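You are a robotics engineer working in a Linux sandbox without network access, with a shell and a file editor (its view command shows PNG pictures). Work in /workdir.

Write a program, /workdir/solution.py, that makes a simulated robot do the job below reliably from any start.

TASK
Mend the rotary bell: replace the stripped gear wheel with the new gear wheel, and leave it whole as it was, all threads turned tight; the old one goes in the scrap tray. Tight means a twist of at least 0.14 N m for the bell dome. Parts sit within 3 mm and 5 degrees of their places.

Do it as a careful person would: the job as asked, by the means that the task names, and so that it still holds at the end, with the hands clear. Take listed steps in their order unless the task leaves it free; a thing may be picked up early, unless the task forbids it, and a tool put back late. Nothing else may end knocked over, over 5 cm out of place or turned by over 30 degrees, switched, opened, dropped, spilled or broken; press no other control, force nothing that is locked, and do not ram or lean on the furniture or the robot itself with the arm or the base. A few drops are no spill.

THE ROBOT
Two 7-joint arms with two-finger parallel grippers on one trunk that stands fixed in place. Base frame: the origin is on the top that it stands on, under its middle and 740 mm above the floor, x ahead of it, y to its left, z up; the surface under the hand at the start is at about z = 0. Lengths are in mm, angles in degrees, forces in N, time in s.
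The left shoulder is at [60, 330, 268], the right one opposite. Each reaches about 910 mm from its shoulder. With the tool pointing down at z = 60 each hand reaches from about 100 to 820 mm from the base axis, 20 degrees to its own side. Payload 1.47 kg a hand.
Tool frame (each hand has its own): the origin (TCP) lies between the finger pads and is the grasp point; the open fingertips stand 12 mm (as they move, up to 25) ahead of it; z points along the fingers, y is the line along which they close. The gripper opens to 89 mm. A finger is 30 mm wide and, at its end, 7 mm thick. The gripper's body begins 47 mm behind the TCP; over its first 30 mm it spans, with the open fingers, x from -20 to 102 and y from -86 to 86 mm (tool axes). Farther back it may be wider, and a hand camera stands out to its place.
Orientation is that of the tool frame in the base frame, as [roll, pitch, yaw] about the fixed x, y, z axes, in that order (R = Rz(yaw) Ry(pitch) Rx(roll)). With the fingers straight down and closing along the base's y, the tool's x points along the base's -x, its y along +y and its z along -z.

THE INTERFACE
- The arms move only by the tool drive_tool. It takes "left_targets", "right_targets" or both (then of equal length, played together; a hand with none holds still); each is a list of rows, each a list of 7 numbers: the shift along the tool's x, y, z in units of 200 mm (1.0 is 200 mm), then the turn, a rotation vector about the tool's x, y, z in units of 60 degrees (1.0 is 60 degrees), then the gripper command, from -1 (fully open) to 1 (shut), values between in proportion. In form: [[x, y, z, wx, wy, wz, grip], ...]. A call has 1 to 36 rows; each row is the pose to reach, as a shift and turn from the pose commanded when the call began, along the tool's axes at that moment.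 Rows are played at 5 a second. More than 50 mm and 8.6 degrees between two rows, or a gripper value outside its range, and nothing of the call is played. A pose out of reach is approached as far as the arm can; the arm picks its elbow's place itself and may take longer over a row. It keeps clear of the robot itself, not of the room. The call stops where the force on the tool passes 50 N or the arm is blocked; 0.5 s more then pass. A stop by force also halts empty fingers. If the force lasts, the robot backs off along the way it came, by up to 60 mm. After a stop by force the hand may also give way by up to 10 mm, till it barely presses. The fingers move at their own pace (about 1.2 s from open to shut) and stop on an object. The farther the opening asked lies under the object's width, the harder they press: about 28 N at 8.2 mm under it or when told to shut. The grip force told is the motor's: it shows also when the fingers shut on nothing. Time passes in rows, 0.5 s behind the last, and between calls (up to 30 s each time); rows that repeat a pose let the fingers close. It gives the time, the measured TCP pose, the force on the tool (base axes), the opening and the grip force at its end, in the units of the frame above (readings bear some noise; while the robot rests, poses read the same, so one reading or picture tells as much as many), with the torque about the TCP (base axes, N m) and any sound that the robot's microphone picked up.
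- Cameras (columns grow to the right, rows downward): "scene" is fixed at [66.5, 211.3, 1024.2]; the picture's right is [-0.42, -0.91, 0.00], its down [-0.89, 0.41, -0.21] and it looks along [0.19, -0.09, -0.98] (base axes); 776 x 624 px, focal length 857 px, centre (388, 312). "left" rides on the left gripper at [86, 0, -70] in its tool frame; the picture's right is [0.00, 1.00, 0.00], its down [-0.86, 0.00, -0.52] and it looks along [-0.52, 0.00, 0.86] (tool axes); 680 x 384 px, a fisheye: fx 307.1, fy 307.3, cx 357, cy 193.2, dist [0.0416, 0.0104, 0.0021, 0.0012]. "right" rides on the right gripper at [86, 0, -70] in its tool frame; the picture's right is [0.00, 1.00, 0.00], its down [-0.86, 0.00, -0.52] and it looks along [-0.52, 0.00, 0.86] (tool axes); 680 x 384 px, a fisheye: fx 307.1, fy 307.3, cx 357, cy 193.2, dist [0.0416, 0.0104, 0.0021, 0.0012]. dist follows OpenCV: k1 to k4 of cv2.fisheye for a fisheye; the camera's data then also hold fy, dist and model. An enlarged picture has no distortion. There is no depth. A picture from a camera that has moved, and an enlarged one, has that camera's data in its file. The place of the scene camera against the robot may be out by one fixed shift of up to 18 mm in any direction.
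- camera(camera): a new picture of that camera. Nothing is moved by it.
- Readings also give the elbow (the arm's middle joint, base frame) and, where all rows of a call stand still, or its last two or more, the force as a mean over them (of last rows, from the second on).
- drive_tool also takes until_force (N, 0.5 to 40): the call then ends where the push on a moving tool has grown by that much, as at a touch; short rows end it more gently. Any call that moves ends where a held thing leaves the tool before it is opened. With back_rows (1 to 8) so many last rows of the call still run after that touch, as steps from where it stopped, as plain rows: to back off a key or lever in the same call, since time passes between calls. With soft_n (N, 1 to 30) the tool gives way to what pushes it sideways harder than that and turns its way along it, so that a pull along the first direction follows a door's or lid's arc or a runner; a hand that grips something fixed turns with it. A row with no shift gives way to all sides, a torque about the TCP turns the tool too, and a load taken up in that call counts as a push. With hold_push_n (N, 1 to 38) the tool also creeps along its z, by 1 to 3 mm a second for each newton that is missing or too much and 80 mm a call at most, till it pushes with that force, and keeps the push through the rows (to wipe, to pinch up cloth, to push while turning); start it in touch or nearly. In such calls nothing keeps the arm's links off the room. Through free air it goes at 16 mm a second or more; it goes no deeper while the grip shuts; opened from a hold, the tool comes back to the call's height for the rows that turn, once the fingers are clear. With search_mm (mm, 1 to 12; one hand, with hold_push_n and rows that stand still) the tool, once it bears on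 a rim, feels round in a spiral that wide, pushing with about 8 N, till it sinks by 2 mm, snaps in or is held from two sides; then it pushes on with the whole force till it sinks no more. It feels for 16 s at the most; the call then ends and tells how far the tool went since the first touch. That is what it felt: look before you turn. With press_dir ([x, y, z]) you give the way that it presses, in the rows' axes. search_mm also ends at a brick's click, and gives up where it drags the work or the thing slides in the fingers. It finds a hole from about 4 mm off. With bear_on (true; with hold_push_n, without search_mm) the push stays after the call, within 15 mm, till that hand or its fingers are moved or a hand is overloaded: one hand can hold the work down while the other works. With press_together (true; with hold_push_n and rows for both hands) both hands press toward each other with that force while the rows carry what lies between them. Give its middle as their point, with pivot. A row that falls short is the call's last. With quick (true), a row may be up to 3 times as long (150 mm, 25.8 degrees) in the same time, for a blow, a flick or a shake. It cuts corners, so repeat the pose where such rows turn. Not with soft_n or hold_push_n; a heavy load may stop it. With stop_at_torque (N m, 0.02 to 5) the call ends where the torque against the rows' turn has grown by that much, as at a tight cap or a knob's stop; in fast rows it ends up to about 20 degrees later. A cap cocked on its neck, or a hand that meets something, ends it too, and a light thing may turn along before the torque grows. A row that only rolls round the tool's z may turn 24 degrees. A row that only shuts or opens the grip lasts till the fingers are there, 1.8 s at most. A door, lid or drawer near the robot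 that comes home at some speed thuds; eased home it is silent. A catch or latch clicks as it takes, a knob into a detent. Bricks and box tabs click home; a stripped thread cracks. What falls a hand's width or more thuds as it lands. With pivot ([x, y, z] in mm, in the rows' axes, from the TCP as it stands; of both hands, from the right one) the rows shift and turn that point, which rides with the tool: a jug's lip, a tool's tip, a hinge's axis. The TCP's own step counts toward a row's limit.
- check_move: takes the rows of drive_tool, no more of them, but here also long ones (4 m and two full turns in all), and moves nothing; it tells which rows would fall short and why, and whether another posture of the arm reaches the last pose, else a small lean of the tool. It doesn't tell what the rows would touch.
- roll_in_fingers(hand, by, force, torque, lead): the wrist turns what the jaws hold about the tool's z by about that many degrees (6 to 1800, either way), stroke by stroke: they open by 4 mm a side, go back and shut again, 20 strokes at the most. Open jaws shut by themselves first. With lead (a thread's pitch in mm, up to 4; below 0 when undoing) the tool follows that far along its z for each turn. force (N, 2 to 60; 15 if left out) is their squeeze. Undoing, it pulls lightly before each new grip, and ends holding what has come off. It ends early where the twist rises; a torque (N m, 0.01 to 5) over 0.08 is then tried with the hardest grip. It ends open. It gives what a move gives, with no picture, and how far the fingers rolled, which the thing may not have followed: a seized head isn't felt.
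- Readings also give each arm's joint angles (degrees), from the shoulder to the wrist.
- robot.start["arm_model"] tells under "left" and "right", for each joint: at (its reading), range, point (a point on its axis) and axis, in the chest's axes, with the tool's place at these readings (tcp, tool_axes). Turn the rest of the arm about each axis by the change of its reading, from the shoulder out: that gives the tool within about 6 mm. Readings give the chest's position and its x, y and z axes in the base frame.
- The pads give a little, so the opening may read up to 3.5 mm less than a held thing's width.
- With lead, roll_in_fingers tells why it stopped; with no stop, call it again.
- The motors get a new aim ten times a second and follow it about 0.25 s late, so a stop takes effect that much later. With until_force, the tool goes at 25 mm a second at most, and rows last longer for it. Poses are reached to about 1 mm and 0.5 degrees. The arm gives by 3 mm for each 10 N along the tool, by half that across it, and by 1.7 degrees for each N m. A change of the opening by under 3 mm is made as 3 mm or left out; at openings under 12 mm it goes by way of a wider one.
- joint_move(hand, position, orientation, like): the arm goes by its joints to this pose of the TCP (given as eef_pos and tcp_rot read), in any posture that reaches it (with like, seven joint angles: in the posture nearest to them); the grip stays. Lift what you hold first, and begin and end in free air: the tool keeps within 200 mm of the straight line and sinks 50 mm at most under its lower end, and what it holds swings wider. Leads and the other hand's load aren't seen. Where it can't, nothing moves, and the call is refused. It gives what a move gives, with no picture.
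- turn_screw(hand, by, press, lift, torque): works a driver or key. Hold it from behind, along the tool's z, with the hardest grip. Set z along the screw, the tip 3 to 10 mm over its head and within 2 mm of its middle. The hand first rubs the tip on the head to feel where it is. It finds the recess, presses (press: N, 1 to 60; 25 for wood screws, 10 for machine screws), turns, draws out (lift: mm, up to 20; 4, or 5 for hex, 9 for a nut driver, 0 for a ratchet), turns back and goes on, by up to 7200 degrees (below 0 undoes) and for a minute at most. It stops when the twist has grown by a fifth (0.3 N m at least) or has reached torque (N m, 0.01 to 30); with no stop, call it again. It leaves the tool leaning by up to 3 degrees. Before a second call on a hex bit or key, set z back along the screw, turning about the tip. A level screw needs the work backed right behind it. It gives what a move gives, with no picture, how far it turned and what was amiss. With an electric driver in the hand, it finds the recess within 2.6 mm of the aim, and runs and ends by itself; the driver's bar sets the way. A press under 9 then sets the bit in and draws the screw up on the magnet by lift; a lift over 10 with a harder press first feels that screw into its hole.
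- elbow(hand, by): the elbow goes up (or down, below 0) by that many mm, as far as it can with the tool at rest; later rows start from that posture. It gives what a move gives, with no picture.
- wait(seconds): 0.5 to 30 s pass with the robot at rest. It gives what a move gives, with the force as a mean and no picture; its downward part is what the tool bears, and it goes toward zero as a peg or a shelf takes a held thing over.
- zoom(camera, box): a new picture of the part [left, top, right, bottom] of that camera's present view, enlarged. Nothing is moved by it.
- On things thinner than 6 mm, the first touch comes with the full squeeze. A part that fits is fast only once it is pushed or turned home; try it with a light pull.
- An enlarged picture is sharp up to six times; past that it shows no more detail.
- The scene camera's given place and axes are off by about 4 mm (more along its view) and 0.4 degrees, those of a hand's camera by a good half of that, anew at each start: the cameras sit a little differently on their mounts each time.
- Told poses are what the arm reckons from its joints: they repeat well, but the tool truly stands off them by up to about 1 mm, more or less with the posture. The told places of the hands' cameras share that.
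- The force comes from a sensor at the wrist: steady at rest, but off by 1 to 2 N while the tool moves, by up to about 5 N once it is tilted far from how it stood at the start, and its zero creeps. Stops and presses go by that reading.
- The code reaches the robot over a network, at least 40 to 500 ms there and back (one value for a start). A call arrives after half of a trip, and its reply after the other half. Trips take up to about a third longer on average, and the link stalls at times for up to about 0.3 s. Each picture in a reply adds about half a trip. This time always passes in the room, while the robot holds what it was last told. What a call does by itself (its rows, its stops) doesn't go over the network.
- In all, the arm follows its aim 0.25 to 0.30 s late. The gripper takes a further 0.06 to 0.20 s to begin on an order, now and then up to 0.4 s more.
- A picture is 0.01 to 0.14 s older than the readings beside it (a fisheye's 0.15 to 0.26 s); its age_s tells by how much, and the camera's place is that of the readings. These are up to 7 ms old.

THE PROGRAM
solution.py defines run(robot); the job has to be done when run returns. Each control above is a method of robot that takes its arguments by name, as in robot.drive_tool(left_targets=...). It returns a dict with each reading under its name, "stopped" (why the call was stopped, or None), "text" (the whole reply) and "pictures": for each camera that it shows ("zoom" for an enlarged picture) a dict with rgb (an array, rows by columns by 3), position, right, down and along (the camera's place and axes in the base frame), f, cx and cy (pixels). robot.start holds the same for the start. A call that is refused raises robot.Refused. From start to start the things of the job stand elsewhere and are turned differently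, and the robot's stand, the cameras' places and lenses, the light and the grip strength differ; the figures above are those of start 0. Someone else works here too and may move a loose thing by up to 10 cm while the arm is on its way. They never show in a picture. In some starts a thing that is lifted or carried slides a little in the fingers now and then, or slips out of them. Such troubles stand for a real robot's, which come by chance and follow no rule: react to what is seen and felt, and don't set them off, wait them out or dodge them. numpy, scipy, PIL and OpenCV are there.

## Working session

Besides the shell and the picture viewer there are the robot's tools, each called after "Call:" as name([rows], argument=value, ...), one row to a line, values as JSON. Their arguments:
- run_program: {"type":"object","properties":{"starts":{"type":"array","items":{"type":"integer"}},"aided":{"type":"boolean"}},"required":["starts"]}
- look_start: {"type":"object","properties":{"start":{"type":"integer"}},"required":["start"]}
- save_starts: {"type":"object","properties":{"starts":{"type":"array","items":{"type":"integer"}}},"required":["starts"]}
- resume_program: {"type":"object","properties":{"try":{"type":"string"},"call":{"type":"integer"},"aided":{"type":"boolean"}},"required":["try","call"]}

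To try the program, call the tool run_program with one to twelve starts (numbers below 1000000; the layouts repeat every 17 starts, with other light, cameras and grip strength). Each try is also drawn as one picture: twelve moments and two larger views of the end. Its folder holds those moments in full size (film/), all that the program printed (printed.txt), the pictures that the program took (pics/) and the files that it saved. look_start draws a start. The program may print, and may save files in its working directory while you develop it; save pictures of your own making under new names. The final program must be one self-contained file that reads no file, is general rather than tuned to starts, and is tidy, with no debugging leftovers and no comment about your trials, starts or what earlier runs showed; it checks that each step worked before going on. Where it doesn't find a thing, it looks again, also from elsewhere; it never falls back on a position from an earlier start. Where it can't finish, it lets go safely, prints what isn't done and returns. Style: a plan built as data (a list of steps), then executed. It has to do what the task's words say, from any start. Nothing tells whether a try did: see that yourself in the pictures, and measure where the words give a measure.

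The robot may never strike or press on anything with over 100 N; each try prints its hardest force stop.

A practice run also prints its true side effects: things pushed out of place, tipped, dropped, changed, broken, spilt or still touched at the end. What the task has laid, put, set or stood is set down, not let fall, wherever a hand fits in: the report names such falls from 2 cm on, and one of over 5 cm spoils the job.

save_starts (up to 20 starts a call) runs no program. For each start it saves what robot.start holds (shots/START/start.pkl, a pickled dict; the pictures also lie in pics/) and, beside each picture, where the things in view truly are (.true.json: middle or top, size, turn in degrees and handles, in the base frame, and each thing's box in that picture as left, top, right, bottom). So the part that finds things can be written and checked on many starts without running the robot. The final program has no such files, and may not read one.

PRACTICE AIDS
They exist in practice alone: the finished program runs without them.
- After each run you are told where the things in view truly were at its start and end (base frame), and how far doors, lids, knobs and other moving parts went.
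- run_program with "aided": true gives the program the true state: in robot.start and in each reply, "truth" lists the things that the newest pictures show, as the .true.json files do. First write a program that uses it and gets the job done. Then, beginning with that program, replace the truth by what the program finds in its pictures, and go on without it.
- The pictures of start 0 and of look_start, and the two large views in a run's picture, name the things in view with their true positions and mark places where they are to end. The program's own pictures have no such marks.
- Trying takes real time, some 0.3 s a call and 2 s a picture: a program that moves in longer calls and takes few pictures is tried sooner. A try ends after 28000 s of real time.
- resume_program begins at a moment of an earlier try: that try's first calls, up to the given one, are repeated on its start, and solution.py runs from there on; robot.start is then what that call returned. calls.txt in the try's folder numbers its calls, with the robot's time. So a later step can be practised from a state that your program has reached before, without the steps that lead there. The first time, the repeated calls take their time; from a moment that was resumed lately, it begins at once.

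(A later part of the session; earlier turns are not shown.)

```bash
cd /workdir; cat dev/src/d_survey.py dev/src/e_arm.py dev/src/f_parts.py
```

```text
# -------------------------------------------------------------- colour survey

CELL = 2.0
MAP_X, MAP_Y = np.arange(-80, 640, CELL), np.arange(-460, 580, CELL)
MAP_POINTS = np.stack(np.meshgrid(MAP_X, MAP_Y, [0.0], indexing="ij"), axis=-1)[:, :, 0]

# Each tint is (log red/green, log blue/green) less that of the table top, and a tolerance.
TINTS = {"table": ((0.0, 0.0), 0.11), "pale": ((0.23, -0.23), 0.125), "wood": ((0.47, -0.59), 0.18),
         "red": ((1.25, -0.22), 0.48), "brass": ((0.44, -1.05), 0.35), "brown": ((0.48, -0.58), 0.2)}


def colours_at(view, points):
    """The picture's colour at each point of an array with rows and columns, as log red/green, blue/green and green."""
    pixels = view.project(points).astype(np.float32)
    rgb = cv2.remap(cv2.GaussianBlur(view.rgb, (0, 0), 0.7), pixels[..., 0], pixels[..., 1], cv2.INTER_LINEAR)
    red, green, blue = np.moveaxis(np.log(rgb + 4), -1, 0)
    return np.stack([red - green, blue - green, green], axis=-1)


def has_tint(colours, tint):
    centre, tolerance = TINTS[tint]
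    return np.linalg.norm(colours[..., :2] - centre, axis=-1) < tolerance


def disc(radius):
    cells = np.arange(-int(radius / CELL), int(radius / CELL) + 1) * CELL
    return (np.hypot(*np.meshgrid(cells, cells)) <= radius).astype(np.uint8)


def share_within(mask, radius):
    """For each cell, the share of the cells within this radius that are in the mask."""
    return cv2.filter2D(mask.astype(np.float32), -1, disc(radius) / disc(radius).sum())


def clearance(mask):
    """For each cell, how far it is to the nearest cell in the mask."""
    return CELL * np.minimum(cv2.distanceTransform((~mask).astype(np.uint8), cv2.DIST_L2, 5), 500)


def map_cell(points):
    cells = np.round((np.asarray(points)[..., :2] - MAP_POINTS[0, 0, :2]) / CELL).astype(int)
    return tuple(np.moveaxis(np.clip(cells, 0, [len(MAP_X) - 1, len(MAP_Y) - 1]), -1, 0))


def map_box(pose, length, width):
    return (np.abs(pose.inverse().apply(MAP_POINTS)[..., :2]) < [length / 2, width / 2]).all(axis=-1)


def map_range(point):
    return np.linalg.norm(MAP_POINTS[..., :2] - point[:2], axis=-1)


class TopView:
    """A wide view laid flat on the level plane at height z."""

    def __init__(self, view, z):
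        points = MAP_POINTS + [0, 0, z]
        local = view.camera.inverse().apply(points)
        self.seen = (view.sees(points) & (local[..., 2] > 0.6 * np.linalg.norm(local, axis=-1))
                     & (local[..., 1] < 0.07 * local[..., 2]))
        colours = colours_at(view, points)
        blueness = (colours[..., 1] - colours[..., 0])[self.seen]
        self.table_colour = np.median(colours[self.seen][blueness >= np.percentile(blueness, 60)], axis=0)
        self.colours = colours - self.table_colour

    def mask(self, tint):
        darkest, brightest = {"table": (-0.7, 0.4), "pale": (-0.1, 2.0)}.get(tint, (-1.6, 1.0))
        brightness = self.colours[..., 2]
        return self.seen & has_tint(self.colours, tint) & (brightness > darkest) & (brightness < brightest)

    def spots(self, tint, radius):
        """The middles of small patches of this tint, the likeliest first; sheets and boxes are left out."""
        mask = self.mask(tint)
        _, labels, sizes, _ = cv2.connectedComponentsWithStats(mask.astype(np.uint8), connectivity=4)
        mask &= sizes[labels, cv2.CC_STAT_AREA] * CELL ** 2 < 8 * radius ** 2 + 1200
        inner, outer = 0.85 * radius, 1.7 * radius + 6
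        score = share_within(mask, inner) - np.abs(share_within(mask, outer) * outer ** 2 / radius ** 2 - 1) / 3
        score = cv2.GaussianBlur(score, (0, 0), 0.15 * radius / CELL + 0.5)
        peaks = (score > 0.18) & (score == cv2.dilate(score, disc(2 * radius)))
        return MAP_POINTS[peaks][np.argsort(-score[peaks])]

    def oblong(self, tint, length, width):
        """The pose (x along its length) of a wholly seen patch of this tint and size, or None."""
        mask = cv2.morphologyEx(self.mask(tint).astype(np.uint8), cv2.MORPH_CLOSE, disc(4))
        mask = cv2.morphologyEx(mask, cv2.MORPH_OPEN, disc(4))
        margin = clearance(~self.seen)
        for contour in cv2.findContours(mask, cv2.RETR_EXTERNAL, cv2.CHAIN_APPROX_NONE)[0]:
            (column, row), sides, angle = cv2.minAreaRect(contour)
            misfit = abs(max(sides) * CELL - length) / length + abs(min(sides) * CELL - width) / width
            if misfit < 0.35 and margin[contour[:, 0, 1], contour[:, 0, 0]].min() > 2 * CELL:
                return upright(MAP_POINTS[round(row), round(column)], 90 * (sides[0] > sides[1]) - angle)
        return None


# ----------------------------------------------------------------------- arm

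class Mishap(Exception):
    """Something went wrong that another try may put right."""


class Arm:
    """One arm, with a running estimate (aim) of the pose that it is commanded to."""

    def __init__(self, robot, side):
        self.robot, self.side = robot, side
        self.reading = robot.start
        self.aim = self.pose
        self.jaw = self.opening
        self.held_width = None

    def read(self, name):
        return np.array(self.reading[f"{self.side}_{name}"], float)

    @property
    def pose(self):
        return Pose(self.read("eef_pos"), Rotation.from_euler("xyz", self.read("tcp_rot"), degrees=True).as_matrix())

    @property
    def yaw(self):
        """The hand's yaw, counted on as the last joint is wound."""
        wound = self.read("joint angles")[6] + 165
        return wound + wrap(self.aim.yaw + 180 - wound)

    @property
    def opening(self):
        return float(self.read("opening"))

    @property
    def force(self):
        return self.read("wrist_force")

    @property
    def holds(self):
        """Whether something keeps the fingers from closing as far as they are told to."""
        return self.opening > self.jaw + 2

    @property
    def stopped(self):
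        return self.reading["stopped"] or ""

    def row(self, pose):
        step = self.aim.inverse() @ pose
        values = [*(step.p / 200), *(turn_vector(step.R) / 60), np.clip(1 - 2 * self.jaw / 89, -1, 1)]
        return [round(float(value), 6) for value in values]

    def follow(self, path, loaded=False, **options):
        """Plays these poses; under load the arm is meant to stand off its aim."""
        start, goal = self.aim, path[-1]
        self.reading = self.robot.drive_tool(**{f"{self.side}_targets": [self.row(pose) for pose in path]}, **options)
        reached = self.pose
        if "row's line" in self.stopped and np.linalg.norm(goal.p - start.p) > 1:
            way = goal.p - start.p
            self.aim = Pose(start.p + way * np.clip((reached.p - start.p) @ way / (way @ way), 0, 1), reached.R)
        elif self.stopped or (not loaded and np.linalg.norm(reached.p - goal.p) > 4):
            self.aim = reached
        else:
            trust = 0.0 if loaded else 0.6
            self.aim = Pose(goal.p + trust * (reached.p - goal.p),
                            turn(*(trust * turn_vector(reached.R @ goal.R.T))) @ goal.R)
        if self.held_width and self.opening < self.held_width - 4:
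            self.held_width = None
            raise Mishap("the part slipped out of the fingers")

    def drive(self, goal, step=40.0, settle=1, **options):
        """A straight move that may end early, at a touch."""
        start = self.aim
        shift, twist = goal.p - start.p, turn_vector(goal.R @ start.R.T)
        count = min(36 - settle, max(1, math.ceil(max(np.linalg.norm(shift) / step, np.linalg.norm(twist) / 8))))
        path = [Pose(start.p + share * shift, turn(*(share * twist)) @ start.R)
                for share in np.arange(1, count + 1) / count]
        self.follow(path + [goal] * settle, **options)

    def move(self, goal, step=40.0, **options):
        """A straight move that has to arrive."""
        for _ in range(3):
            self.drive(goal, step, **options)
            if np.linalg.norm(self.pose.p - goal.p) < 3 and "left the tool" not in self.stopped:
                return
            if "force" in self.stopped or "blocked" in self.stopped:
                break
        raise Mishap(f"the hand did not get to {np.round(goal.p)}: {self.stopped or 'out of reach'}")

    def centre_on(self, goal, tolerance=0.45):
        """Corrects what a move has left over."""
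        for _ in range(3):
            if np.linalg.norm(self.pose.p - goal.p) < tolerance:
                return
            self.drive(goal)

    def swing(self, yaw):
        """Rolls the hand about its own axis to this yaw."""
        for _ in range(5):
            angle = float(np.clip(yaw - self.yaw, -170, 170))
            if abs(angle) < 8:
                return
            count = math.ceil(abs(angle) / 20)
            self.follow([self.aim @ Pose(R=turn(z=-angle * k / count)) for k in range(1, count + 1)])
        raise Mishap("the wrist did not turn")

    def grip(self, opening):
        self.jaw, self.held_width = opening, None
        self.follow([self.aim], loaded=True)
        if self.read("grasp_force") < 5:
            self.jaw = self.opening

    def screw(self, centre, angle, lead, step, rise=0.0, **options):
        """Turns about the upright through this point, following a thread's lead, offset upward by rise."""
        axis = upright(centre)
        start = axis.inverse() @ self.aim
        turns = np.linspace(0, angle, math.ceil(abs(angle) / step) + 1)
        self.follow([axis @ upright([0, 0, rise + lead * part / 360], part) @ start for part in [*turns, angle]],
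                    loaded=True, **options)

    def roll(self, **options):
        self.reading = self.robot.roll_in_fingers(hand=self.side, **options)
        self.aim, self.jaw, self.held_width = self.pose, self.opening, None

    def reaches(self, yaw, point, *poses):
        """Whether the hand can roll to this yaw, go to this point and then through these poses."""
        roll = [0.0, 0.0, float(self.yaw - yaw) / 60]
        row = self.row(hand_pose(point, yaw))
        rows = [[0.0, 0.0, 0.0, *roll, row[6]], [*row[:3], *roll, row[6]], *map(self.row, poses)]
        return "every row is in reach" in self.robot.check_move(**{f"{self.side}_targets": rows})["text"]

    def feel_for_hole(self):
        """Lets the held part feel round on a rim till it sinks, then takes the load off."""
        level = self.aim.R
        self.follow([self.aim] * 2, loaded=True, hold_push_n=4, search_mm=3)
        self.drive(Pose(self.pose.p, level), step=3, loaded=True)

    def press(self, floor, limit):
        """Pushes down, yielding sideways, till the TCP is at the floor, something snaps or the push is at the limit.

        Ends without load where the tool got to, and tells whether a snap was heard.
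        """
        zero, lean, snapped = self.force, np.zeros(2), False
        level = self.aim.R
        for _ in range(30):
            push = self.force - zero
            if snapped or push[2] > limit or self.pose.p[2] < floor:
                break
            lean += 0.08 * push[:2]
            self.drive(self.aim.shifted([*(0.15 * push[:2] + lean), -1.5]), step=0.8, settle=2, loaded=True)
            snapped = "snap" in self.reading["text"]
        self.drive(Pose(self.pose.p, level), step=3, loaded=True)
        return snapped or "snap" in self.reading["text"]


# ------------------------------------------------------------ parts and seats

@dataclass(frozen=True)
class Part:
    name: str
    outline: Callable
    tint: str
    radius: float           # of a circle round it
    height: float
    width: float            # between the pads
    spare: float            # how much wider the fingers open to take it
    grip_height: float      # of the TCP above its foot
    period: float           # the turn after which it looks the same; 0 if it is round
    rests: tuple            # the tilts at which it can come to lie, each with the height of its waist then

    @property
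    def waist(self):
        """The height at which it is widest."""
        return self.rests[0][1]

    def sag(self, tilt):
        """How far it reaches below its waist at this tilt."""
        return float(np.interp(tilt, *zip(*self.rests)))

    def resting_poses(self, waist, tilt):
        """Its poses at all turns when it lies at this tilt with its waist at this point."""
        level = tilt % 180 == 0
        if self.period == 180:
            yaws, spins = range(0, 180 if level else 360, 4), [0]
        else:
            yaws, spins = [0] if level else range(0, 360, 10), np.unique(np.arange(3) * self.period / 3)
        return [Pose(waist, turn(z=yaw) @ turn(x=tilt) @ turn(z=spin)) @ Pose([0, 0, -self.waist])
                for yaw in yaws for spin in spins]


DOME = Part("bell dome", dome_outline, "pale", 29, 28, 58, 17, 24.0, 0,
            ((0, 5), (20, 14.5), (40, 22.5), (62, 28), (180, 23)))
COLLAR = Part("retaining collar", collar_outline, "red", 6, 8, 12, 14, 26.8, 0, ((0, 4), (90, 6)))
STRIKER = Part("striker", striker_outline, "brass", 22.5, 18, 16, 12, 36.5, 180,
               ((0, 13.5), (73, 8.2), (90, 8), (180, 4)))
OLD_GEAR, NEW_GEAR = (Part(name, gear_outline, tint, 10.4, 11, 20, 11, 30.7, TOOTH_PITCH,
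                           ((0, 8), (48, 8.5), (90, 9.5), (132, 9), (180, 3)))
                      for name, tint in (("stripped gear wheel", "brown"), ("new gear wheel", "pale")))


@dataclass(frozen=True)
class Seat:
    name: str
    on: str                 # "bell", "board", "tray" or "table"
    height: float           # of the part's foot when it is home
    lead: float = 0.0       # how far above that the part meets the post, pin or peg
    play: float = 1.3       # how much higher it may be let go


TABLE = Seat("table", "table", 0.0)
TRAY = Seat("scrap tray", "tray", 4.0)
MIDDLE_PEG = Seat("middle peg", "board", BOARD_TOP, PEGS["middle peg"][1], play=2.0)
TALL_PEG = Seat("tall peg", "board", BOARD_TOP, PEGS["tall peg"][1], play=2.0)
PIN = Seat("gear pin", "bell", 54.8, 11.0)
POST_FOOT = Seat("foot of the post", "bell", 55.0, POST_TOP - 55.0)
POST_GROOVE = Seat("groove of the post", "bell", 71.0, POST_TOP - 71.0, play=3.0)
THREAD = Seat("thread of the post", "bell", 60.0, 5.0, play=3.2)
ASTRAY = Seat("unknown place", "table", 0.0, POST_FOOT.lead)

# The things as blocks (x, y, length and width or radius, height), each laid over those before it.
BOARD_SIZE, TRAY_SIZE, STAND_SIZE = (140, 60), (110, 80), (126, 60)
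BOARD_BLOCKS = [(0, 0, BOARD_SIZE, BOARD_TOP), *((x, 0, 3, BOARD_TOP + height) for x, height in PEGS.values())]
TRAY_BLOCKS = [(0, 0, TRAY_SIZE, 26), (0, 0, (100, 70), TRAY.height)]
BELL_BLOCKS = [(0, 0, STAND_SIZE, 8), (0, 0, (142, 24), 48), (0, 0, (102, 34), 51), (-22, -33, 7, 61),
               (0, 0, 26.5, 58), (0, 0, 24, 55), (14.6, 0, 2, 66), (0, 0, 3, POST_TOP)]

CRUISE = 142.0              # TCP height at which any held part clears the bell
SURVEY_HEIGHT = 320.0
USUAL_YAW = 90.0
YAW_RANGE = (0.0, 315.0)    # what the wrist can be rolled to
STEEPEST_LEAN = 62.0        # at which the wrist still clears the table
STANDING = 10.0             # the tilt up to which a part counts as upright
SHOULDER = np.array([60.0, 330.0, 268.0])
GOOD_FIT = 0.4
THREAD_PITCH = 0.8
STROKE_START, STROKE = 20.0, 240.0
TIGHT = 0.2
TRIES = 5


def in_work_area(point):
    return -50 < point[0] < 540 and -360 < point[1] < 540 and distance(point, SHOULDER) > 120


# ---------------------------------------------------------- room for the hand

@lru_cache
def hand_envelope(opening):
    """Points on the fingers, their links, the gripper body, the camera and the wrist, in the tool frame."""
    half = opening / 2
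    slabs = [(-15, 15, half, half + 9, (fingertip_lead(opening), 8)), (-15, 15, half, half + 25, (-5, -25)),
             (-20, 102, 0, half + 42, (-47, -60)), (-40, 102, 0, 55, (-77, -100)),
             (-45, 45, 0, 45, (-125, -150, -175)), (-118, 118, 0, 55, (-205, -225, -255, -285)),
             (-70, 70, 0, 125, (-205, -235, -265))]
    return np.array([[x, y * side, z] for back, front, inner, outer, levels in slabs for z in levels
                     for x in np.linspace(back, front, math.ceil((front - back) / 6) + 1)
                     for y in np.linspace(inner, outer, math.ceil((outer - inner) / 6) + 1) for side in (-1, 1)])


class Room:
    """Tells from a map of heights how well the hand fits in."""

    def __init__(self, heights):
        self.heights = heights
        self.margins = [(cv2.dilate(heights + np.sign(heights) * (margin - 2) / 2, disc(margin)), weight)
                        for margin, weight in ((2, 1), (6, 0.2), (12, 0.04), (24, 0.005))]

    def crowding(self, tool, opening):
        """About how deep the hand at this pose would cut into things, and a little for passing close by."""
        points = tool.apply(hand_envelope(round(opening)))
        cells = map_cell(points)
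        return sum(weight * max(0.0, (heights[cells] - points[:, 2]).max()) for heights, weight in self.margins)


def corner_grip(waist, yaw, lean, floor):
    """The tool's pose that has this point just inside the back corner of the pads, with the fingers off the floor."""
    lead = fingertip_lead(20)
    tool = hand_pose(waist, yaw, lean) @ Pose([11, 0, 3.5 - lead])
    lowest = tool.apply([[-15, 0, lead], [15, 0, lead]])[:, 2].min()
    return tool.raised(max(0.0, floor + 0.8 - lowest))
```

```bash
cd /workdir; cat dev/src/g_workshop.py dev/src/i_plan.py; cat dev/dbg.py dev/x_inject.py
```

```text
# -------------------------------------------------------------- what is where

class Workshop:
    """The working arm, its camera and all that has been found."""

    def __init__(self, robot):
        self.robot = robot
        self.arm = Arm(robot, "left")
        self.correction = Pose()
        self.lens = self.wide_view()
        self.seen, self.free, self.tall = np.zeros((3, *MAP_POINTS.shape[:2]), bool)
        self.bell = self.board = self.tray = self.table_colour = None
        self.work_yaw = USUAL_YAW
        self.places = {}        # where each part was last seen or left
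        self.seats = {}         # what it sat on then
        self.homes = {}         # each bell seat, in the bell's frame
        self.held = self.grasp = None

    # pictures

    def wide_view(self):
        picture = self.robot.camera(camera="left")["pictures"]["left"]
        return View(picture, self.correction, self.arm.opening)

    def close_view(self, point, radius):
        camera = self.arm.pose @ CAMERA_MOUNT @ self.correction
        size = np.array(self.lens.rgb.shape[1::-1])
        half = int(np.clip(self.lens.focal[0] * radius / np.linalg.norm(point - camera.p), 57, size[1] // 2 - 1))
        middle = np.clip(np.round(self.lens.project(point, camera)), half, size - half)
        box = [int(value) for value in (*(middle - half), *(middle + half))]
        picture = self.robot.zoom(camera="left", box=box)["pictures"]["zoom"]
        return View(picture, self.correction, self.arm.opening)

    def sight(self, part, expected, span, any_yaw=False, depth=0):
        """The part's pose if it stands upright within this span and depth of the expected one, else None."""
        view = self.close_view(expected.p + [0, 0, part.height / 2], part.radius + span + 4)
        if part is STRIKER:
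            spins = np.arange(-90, 90, 3.0) if any_yaw else np.arange(-9, 10, 3.0)
        else:
            spins = np.arange(-3, 3) * part.period / 6 if part.period else [0]
        ray = (expected.p - view.camera.p) / (expected.p - view.camera.p)[2]
        poses = [upright(expected.p + rise * ray, expected.yaw + spin)
                 for spin in spins for rise in np.arange(-depth, depth + 1, 3)]
        fit = match(view, part.outline, poses, (span, span, 0), (9, 9, 0.5 + depth, 0, 0, 20 * bool(part.period)),
                    step=0.4 + span / 60)
        if fit.score < GOOD_FIT:
            return None
        return fit.pose.shifted(ray * (expected.p - fit.pose.p)[2]) if depth else fit.pose

    def sight_on_seat(self, part, target):
        """The part's pose, with its height and tilt, if it is at or just over its place on a post, pin or peg."""
        view = self.close_view(target.p + [0, 0, part.height / 2], part.radius + 8)
        spins = np.arange(-2, 3) * min(part.period / 5, 3.0) if part.period else [0]
        fit = match(view, part.outline, [target.spun(spin).raised(rise) for spin in spins for rise in (0, 2, 4)],
                    (3, 3, 0), (0.6, 0.6, 3, 3, 3, 20 * bool(part.period)), step=0.4, expected=target)
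        return fit.pose if fit.score > GOOD_FIT else None

    def sight_in_hand(self):
        """Renews where the held part sits between the fingers, which centre it."""
        part = self.held
        centred = self.grasp.shifted([0, -self.grasp.apply([0, 0, part.waist])[1], 0])
        view = self.close_view((self.arm.pose @ centred).apply([0, 0, part.height / 2]), part.radius + 10)
        expected, axes = view.tool @ centred, view.tool.R
        spins = np.arange(-2, 3) * min(part.period / 5, 4.0) if part.period else [0]
        turning = 20 * bool(part.period)
        fits = []
        for span, leans in ((3, [0]), (9, np.arange(-24, 25, 8))):
            poses = [Pose(expected.p, turn(*(lean * axes[:, 1])) @ expected.R @ turn(z=spin))
                     for lean in leans for spin in spins]
            fits.append(match(view, part.outline, poses, (span, 0.8, span), (5, 0.5, 5, 0.3, 8, turning), 0.4, axes))
            if fits[-1].score > GOOD_FIT + 0.15:
                break
        fit = max(fits, key=lambda fit: fit.score)
        if fit.score < GOOD_FIT:
            raise Mishap(f"the {part.name} is not seen in the fingers")
        level = Pose(fit.pose.p, axes @ np.diag([-1.0, 1.0, -1.0]))
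        seen = level.inverse() @ fit.pose
        if part is DOME and seen.tilt < 3.5:
            fit = refine([view], part.outline, level @ upright([0, 0, 0], seen.yaw), (5, 0.5, 5, 0, 0, 0), axes)
        self.grasp = view.tool.inverse() @ fit.pose

    def sight_bell(self):
        view = self.close_view(self.bell.p + [0, 0, 65], 32)
        fit = match(view, base_outline, [self.bell], (2, 2, 0), (1.5, 1.5, 0, 0, 0, 0), step=0.4)
        if fit.score > 0.25:
            self.bell = fit.pose

    def sight_board(self, point, radius, span):
        """Renews the board's pose; tells whether it is still about where it was."""
        view = self.close_view(point, radius)
        spins = [0] if span < 5 else [half + spin for half in (0, 180) for spin in (-3, -1.5, 0, 1.5, 3)]
        fit = match(view, board_outline, [self.board.spun(spin) for spin in spins], (span, span, 0),
                    (span, span, 0.6, 0, 0, span / 3), step=0.4 + span / 25)
        if fit.score > GOOD_FIT:
            self.board = fit.pose
        return fit.score > GOOD_FIT

    # the map

    def note_surface(self, view):
        """Adds a wide view to the map of the table; gives the board and the tray where it shows them."""
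        top = TopView(view, 0)
        self.table_colour = top.table_colour
        self.seen |= top.seen
        self.free |= top.mask("table")
        board, tray = TopView(view, BOARD_TOP).oblong("wood", *BOARD_SIZE), TopView(view, 24).oblong("red", *TRAY_SIZE)
        self.board, self.tray = board or self.board, tray or self.tray
        return board, tray

    def relief(self):
        """How high the bell, the board and the tray stand on each cell of the map."""
        heights = np.zeros(self.free.shape, np.float32)
        for pose, blocks in ((self.board, BOARD_BLOCKS), (self.tray, TRAY_BLOCKS), (self.bell, BELL_BLOCKS)):
            for x, y, size, height in blocks:
                middle = pose @ Pose([x, y, 0])
                heights[map_range(middle.p) < size if np.isscalar(size) else map_box(middle, *size)] = height
        return heights

    def floor(self, point):
        """The height of what lies under this point."""
        return float(np.median(self.relief()[map_range(point) < 9]))

    def room(self, part):
        """The room that the hand has when it handles this part."""
        relief = self.relief()
        accounted = (clearance(relief > 0) < 20) | (map_range(self.places[part].p) < part.radius + part.height + 6)
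        heights = np.select([self.tall, self.free | accounted, self.seen],
                            [np.minimum(30 + 4 * clearance(~self.tall), 200), 0, 30], 70)
        for other, pose in self.places.items():
            if other is not part:
                cells = map_box(upright(pose.p, pose.yaw), 2 * other.radius, other.width)
                heights[cells] = pose.p[2] + other.height
        return Room(np.maximum(heights, relief).astype(np.float32))

    def best_yaw(self, part, point, yaws=np.arange(YAW_RANGE[0], YAW_RANGE[1] + 1, 15)):
        """The yaw at which the hand, open for this part, has most room at this point."""
        room = self.room(part)

        def cost(yaw):
            return room.crowding(hand_pose(point, yaw), part.width + part.spare) + abs(yaw - self.work_yaw) / 400

        for yaw in sorted(yaws, key=cost):
            if self.arm.reaches(yaw, point):
                return float(yaw)
        raise Mishap(f"the place {np.round(point)} is out of reach")

    def free_spot(self, part, lean=0.0):
        """A clear place for this part on the table near the bell, and a yaw at which the hand can lean over it."""
        room = self.room(part)
        space = clearance((room.heights > 0) | ~self.free)
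        merit = np.minimum(space, part.radius + 60) - 0.05 * map_range(self.bell.p)
        merit[(map_range(SHOULDER) < 225) | (MAP_POINTS[..., 0] < 170) | (clearance(self.tall) < 95)] -= 100
        points, merits = MAP_POINTS[::10, ::10].reshape(-1, 3), merit[::10, ::10].ravel()
        options = []
        for index in np.argsort(-merits)[:150]:
            for yaw in np.arange(YAW_RANGE[0], YAW_RANGE[1] + 1, 45) if lean else [self.work_yaw]:
                tool = corner_grip(points[index], yaw, lean, 0)
                options.append((20 * room.crowding(tool, 2 * part.radius + 12) - merits[index], index, yaw, tool))
        for _, index, yaw, tool in sorted(options)[:60]:
            if self.arm.reaches(yaw, [*tool.p[:2], CRUISE], tool.at_height(CRUISE), tool):
                return points[index], float(yaw)
        raise Mishap(f"there is no free place for the {part.name}")

    # getting about

    def rise(self):
        """Takes the hand straight up over everything, and sets it upright."""
        arm = self.arm
        if arm.aim.p[2] < CRUISE - 5:
            arm.move(arm.aim.at_height(CRUISE), step=20)
        if arm.aim.tilt < 175:
            arm.move(hand_pose(arm.aim.p, arm.yaw))

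    def travel(self, point, yaw, height=CRUISE):
        """Goes over this point; the hand is swung only over the bell, where there is room."""
        arm = self.arm
        if arm.aim.p[2] < min(height, CRUISE) - 5 or arm.aim.tilt < 175:
            self.rise()
        if abs(yaw - arm.yaw) > 30:
            if self.bell and arm.aim.p[2] < SURVEY_HEIGHT - 10 and distance(arm.aim.p, self.bell.p) > 20:
                arm.move(hand_pose([*self.bell.p[:2], arm.aim.p[2]], arm.yaw))
            arm.swing(yaw)
        arm.move(hand_pose([*point[:2], height], yaw), settle=2)

    def stations(self, near=None):
        """Goes to one lookout after another and gives the wide view from each."""
        lookouts = [(290, y, SURVEY_HEIGHT) for y in (320, 180, 40, -100, -240)]
        if near is not None:
            lookouts.sort(key=lambda lookout: abs(lookout[1] + 50 - near[1]))
            lookouts.insert(0, (np.clip(near[0], 270, 340), np.clip(near[1] - 10, -240, 430), 260))
        lookouts += [(x, y, 280) for x, ys in ((340, (420, 250, 110, -30, -170)), (210, (-160, 30))) for y in ys]
        for x, y, z in lookouts:
            self.travel((x, y), USUAL_YAW, z)
            yield self.wide_view()

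    # searching

    def spots(self, part, view, floor):
        """The places at this height where a wide view shows a patch of the part's tint and size."""
        points = TopView(view, floor + 0.7 * part.height).spots(part.tint, 0.9 * min(part.radius, part.width * 0.7))
        return [point + [0, 0, floor] for point in points if in_work_area(point) and not self.tall[map_cell(point)]]

    def is_other_part(self, part, point, reach):
        return any(distance(pose.p, point) < reach and abs(pose.p[2] - point[2]) < reach
                   for other, pose in self.places.items() if other is not part)

    def inspect(self, part, point, span):
        """The part's pose, however it lies, if views from three sides show it within this span of the point."""
        room, views = self.room(part), []
        point = np.array([*point[:2], self.floor(point)])
        for offset in ((0, 50), (-90, 0), (90, 0), (0, -45), (-60, 60), (60, 60), (-70, -45), (70, -45)):
            lookout = hand_pose([*(point[:2] + offset), CRUISE], USUAL_YAW)
            if len(views) < 3 and room.crowding(lookout, 60) < 2 and self.arm.reaches(USUAL_YAW, lookout.p):
                self.travel(lookout.p, USUAL_YAW)
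                views.append(self.close_view(point + [0, 0, part.height / 2 + 4], part.radius + span + 8))
        if len(views) < 2:
            return None
        fits = [fit for fit in match_resting(views, part, point, span, point[2] > 40)
                if fit.score > GOOD_FIT - 0.04 and self.looks_like(part, fit.pose, views)]
        return max(fits, key=lambda fit: fit.score).pose if fits else None

    def looks_like(self, part, pose, views):
        """Whether what an outline was fitted to is at a likely height, of the part's tint and no other part."""
        waist = pose.apply([0, 0, part.waist])
        inner = [waist + 0.7 * (pose.apply(view.edges(part.outline, pose)[0]) - waist) for view in views]
        tinted = [has_tint(colours_at(view, points[None]) - self.table_colour, part.tint).mean()
                  for view, points in zip(views, inner) if len(points)]
        return 0 < waist[2] < POST_TOP + 10 and np.mean(tinted) > 0.3 and not self.is_other_part(part, pose.p, 5)

    def likely_places(self, part):
        """Gives one place after another where a part that went astray may lie, each with a span."""
        last = self.places[part].p
        yield last, 14
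        tried = []
        for view in self.stations(last):
            self.note_surface(view)
            to_bell = clearance(self.relief() > 40)
            for point in self.spots(part, view, 0.0)[:5]:
                behind_bell = to_bell[map_cell(point + (view.camera.p - point) * 35 / view.camera.p[2])] < 6
                if not (behind_bell or self.is_other_part(part, point, 14)
                        or any(distance(point, old) < 12 for old in tried)):
                    tried.append(point)
                    yield point, 12
        yield self.bell.p, 22
        for thing, tiles in ((self.bell, [(x, y) for x in (-45, 0, 45) for y in (-32, 32)]),
                             (self.board, [(x, 0) for x in (-48, 0, 48)]), (self.tray, [(-24, 0), (24, 0)])):
            for x, y in tiles:
                yield thing.apply([x, y, 0]), 26

    def search(self, part):
        """Finds a part that is not where it should be."""
        self.rise()
        self.arm.grip(60)
        for point, span in self.likely_places(part):
            pose = self.inspect(part, point, span)
            if pose:
                self.places[part], self.seats[part] = pose, ASTRAY
                return
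        raise Mishap(f"the {part.name} is nowhere to be seen")


def match_resting(views, part, point, span, in_bell):
    """Gives the best fit for each way that a part may lie; in the bell it may lie on top of other things."""
    for tilt, sag in part.rests:
        heights = np.arange(3, 22, min(8, 110 / part.radius)) if in_bell else [sag]
        poses = [pose for height in heights for pose in part.resting_poses(point + [0, 0, height], tilt)]
        yield match_in_views(views, part.outline, poses, span + abs(part.height / 2 - part.waist))


# ----------------------------------------------------------------------- plan

PLAN = [
    ("take the right hand out of the way", clear_idle_arm),
    ("find the things", survey),
    ("measure the bell", measure_dome),
    ("unscrew the dome and set it aside", set_aside, DOME),
    ("measure the opened bell", measure_works),
    ("put the collar on its peg", put_on, COLLAR, MIDDLE_PEG),
    ("put the striker on its peg", put_on, STRIKER, TALL_PEG),
    ("measure the gear's pin", measure_pin),
    ("put the stripped gear wheel in the scrap tray", scrap, OLD_GEAR),
    ("fit the new gear wheel", put_on, NEW_GEAR, PIN),
    ("put the striker back", put_on, STRIKER, POST_FOOT),
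    ("put the collar back", put_on, COLLAR, POST_GROOVE),
    ("snap the collar home", snap_collar),
    ("start the dome on its thread", put_on, DOME, THREAD),
    ("turn the dome tight", tighten_dome),
    ("take the hand clear", stand_clear),
]


def attempt(shop, words, action, *arguments):
    """Carries out one step of the plan, letting go and trying again after a mishap; tells whether it was done."""
    troubles = (Mishap, shop.robot.Refused, np.linalg.LinAlgError)
    for _ in range(TRIES):
        try:
            action(shop, *arguments)
            return True
        except troubles as trouble:
            print(f"{words}: {trouble}")
        with suppress(*troubles):
            let_go(shop)
    return False


def run(robot):
    shop = Workshop(robot)
    for index, step in enumerate(PLAN):
        if not attempt(shop, *step):
            print("Not done: " + "; ".join(words for words, *_ in PLAN[index:]))
            return
    print("The bell is mended.")


# ===================== practice logging (not part of the final program)
import sys as _sys, builtins as _b, traceback as _tb
from PIL import Image as _Image
np.set_printoptions(suppress=True, linewidth=200)
_log = open('log.txt', 'w', buffering=1)
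_S = dict(n=0, t=0, truth={}, fit=0, shop=None)
def L(*a): _b.print(f"[{_S['n']} t={_S['t']}]", *a, file=_log)
def print(*a): L('PRINT', *a); _b.print(f"[{_S['n']}]", *a)
def _ps(p): return f'{np.round(p.p,2)} yaw {p.yaw:.1f} tilt {p.tilt:.1f}' if p else 'None'
_NAMES = ('bell dome','retaining collar','bell striker','stripped gear wheel','new gear wheel','scrap tray','bell parts board')
class _Robot:
    def __init__(s, r): s._r = r; s.start = r.start; s.Refused = r.Refused
    def __getattr__(s, name):
        f = getattr(s._r, name)
        def call(**kw):
            _S['n'] += 1
            r = f(**kw); _S['t'] = r.get('t', _S['t'])
            who = '>'.join(fr.name for fr in _tb.extract_stack()[-6:-1] if fr.name not in ('follow', 'attempt', 'run', '_attempt', 'transfer', '<module>', '_run', '_run_code'))
            if 'left_eef_pos' in r:
                rows = kw.get('left_targets', [])
                o = {k: v for k, v in kw.items() if 'targets' not in k and k != 'hand'}
                ex = [l.replace(' (left hand)', '').replace('the force on the tool changed by as much as was asked', 'TOUCH').replace("; the commanded pose now lies", ';;').split(';;')[0][:170] for l in r['text'].split('\n') if not l.startswith(('left_', 'right_', 'chest', 't:', 'stops so far', 'left joints', 'right joints')) and l.strip()]
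                L(who, len(rows), o or '', 'pos', r['left_eef_pos'], 'rot', r['left_tcp_rot'], 'F', r['left_wrist_force'], 'Tz', r['left_ft_torque'][2], 'op', r['left_opening'], r['left_grasp_force'], ex or '')
            elif name == 'check_move': L(who, 'check', r['text'][:90].replace('\n', ' '))
            else: L(who, name)
            for t in r.get('truth', []) if isinstance(r.get('truth', []), list) else []:
                if t['name'] in _NAMES:
                    v = (t['centre'], t['yaw'], t['tilt'])
                    if _S['truth'].get(t['name']) != v: L('      TRUTH', t['name'], *v)
                    _S['truth'][t['name']] = v
            return r
        return call
def _draw(view, outline, fit, tag):
    im = np.clip((view.rgb / 255) ** 0.7 * 255, 0, 255).astype(np.uint8).copy()
    pts, n = view.edges(outline, fit.pose)
    for a in view.project(fit.pose.apply(pts), view.camera @ fit.camera_change):
        if np.abs(a).max() < 1e4: cv2.circle(im, (int(a[0] * 16), int(a[1] * 16)), 20, (0, 255, 0), -1, cv2.LINE_AA, 4)
    cv2.putText(im, f'{tag} {fit.score:.2f}', (5, 26), 0, 0.9, (255, 255, 0), 2)
    _S['fit'] += 1
    _Image.fromarray(im).save(f"fit_{_S['n']:03d}_{_S['fit']:03d}.jpg", quality=80)
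_match = match
def match(view, outline, *a, **k):
    f = _match(view, outline, *a, **k); who = _tb.extract_stack()[-2].name
    L('   FIT', who, outline.__name__, _ps(f.pose), f'score {f.score:.2f}'); _draw(view, outline, f, f"{_S['n']} {who}")
    return f
_mr = match_resting
def match_resting(views, part, point, span, in_bell):
    import time; t0 = time.process_time(); fs = list(_mr(views, part, point, span, in_bell)); f = max(fs, key=lambda f: f.score)
    L('   FIT inspect', part.name, np.round(point), span, '->', _ps(f.pose), 'mid', np.round(f.pose.apply([0, 0, part.height / 2]), 1), _S['shop'].looks_like(part, f.pose, views), f'score {f.score:.2f} {time.process_time() - t0:.0f}s')
    for v in views: _draw(v, part.outline, f, f"{_S['n']} inspect")
    return fs
_sih = Workshop.sight_in_hand
def _sih2(s):
    a = s.grasp; _sih(s); g = s.grasp
    L('   GRASP', s.held.name, np.round(a.p, 2), '->', np.round(g.p, 2), 'lean', np.round(np.degrees(g.R[:2, 2]), 1), 'turn', np.round(turn_vector(g.R @ a.R.T), 1))
Workshop.sight_in_hand = _sih2
_attempt = attempt
def attempt(shop, words, *a):
    L('=====', words); _S['shop'] = shop
    ok = _attempt(shop, words, *a)
    L('   STATE cal', np.round(shop.correction.p, 2), np.round(turn_vector(shop.correction.R), 2), 'bell', _ps(shop.bell), 'board', _ps(shop.board), 'tray', _ps(shop.tray))
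    return ok
_run = run
def run(robot):
    try: _run(_Robot(robot))
    except Exception: L(_tb.format_exc()); raise
    _b.print('calls', _S['n'], 't', _S['t'])

_inject = dict(rng=None, steps=set(), armed=False)
_attempt_logged = attempt
def attempt(shop, words, *a):
    _inject['armed'] = words in _inject['steps']
    return _attempt_logged(shop, words, *a)
_follow = Arm.follow
class _Slipper:
    def __init__(s, robot): s.r = robot
    def drive_tool(s, left_targets, **kw):
        rng = _inject['rng']; k = int(rng.integers(0, len(left_targets) - 1)); jaw = left_targets[-1][6]
        rows = [list(r) for r in left_targets[:k + 4]]
        for r in rows[k:]: r[6] = max(-1, 1 - 2 * (_S['shop'].held.width + 14) / 89)
        s.r.drive_tool(left_targets=rows + [rows[-1]] * 2)
        L('INJECTED', _S['shop'].held.name)
        out = dict(s.r.drive_tool(left_targets=[[0, 0, 0, 0, 0, 0, jaw]])); out['stopped'] = 'the held thing left the tool'
        return out
def _follow2(arm, path, loaded=False, **options):
    shop = _S['shop']
    if (_inject['armed'] and shop and shop.held and arm.held_width and not loaded and not options and len(path) > 2
            and np.linalg.norm(path[-1].p - arm.aim.p) > 25 and path[-1].p[2] > 100 and _inject['rng'].random() < 0.5):
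        _inject['armed'] = False; real = arm.robot; arm.robot = _Slipper(real)
        try: return _follow(arm, path)
        finally: arm.robot = real
    return _follow(arm, path, loaded, **options)
Arm.follow = _follow2
_run_plain = _run
def _run(robot):
    rng = _inject['rng'] = np.random.default_rng(int(robot.start['pictures']['left']['rgb'].sum()) % 100000)
    steps = [w for w, a, *_ in PLAN if a in (set_aside, put_on, scrap)]
    _inject['steps'] = set(rng.choice(steps, 4, replace=False))
    _run_plain(robot)
TRIES = 3
```

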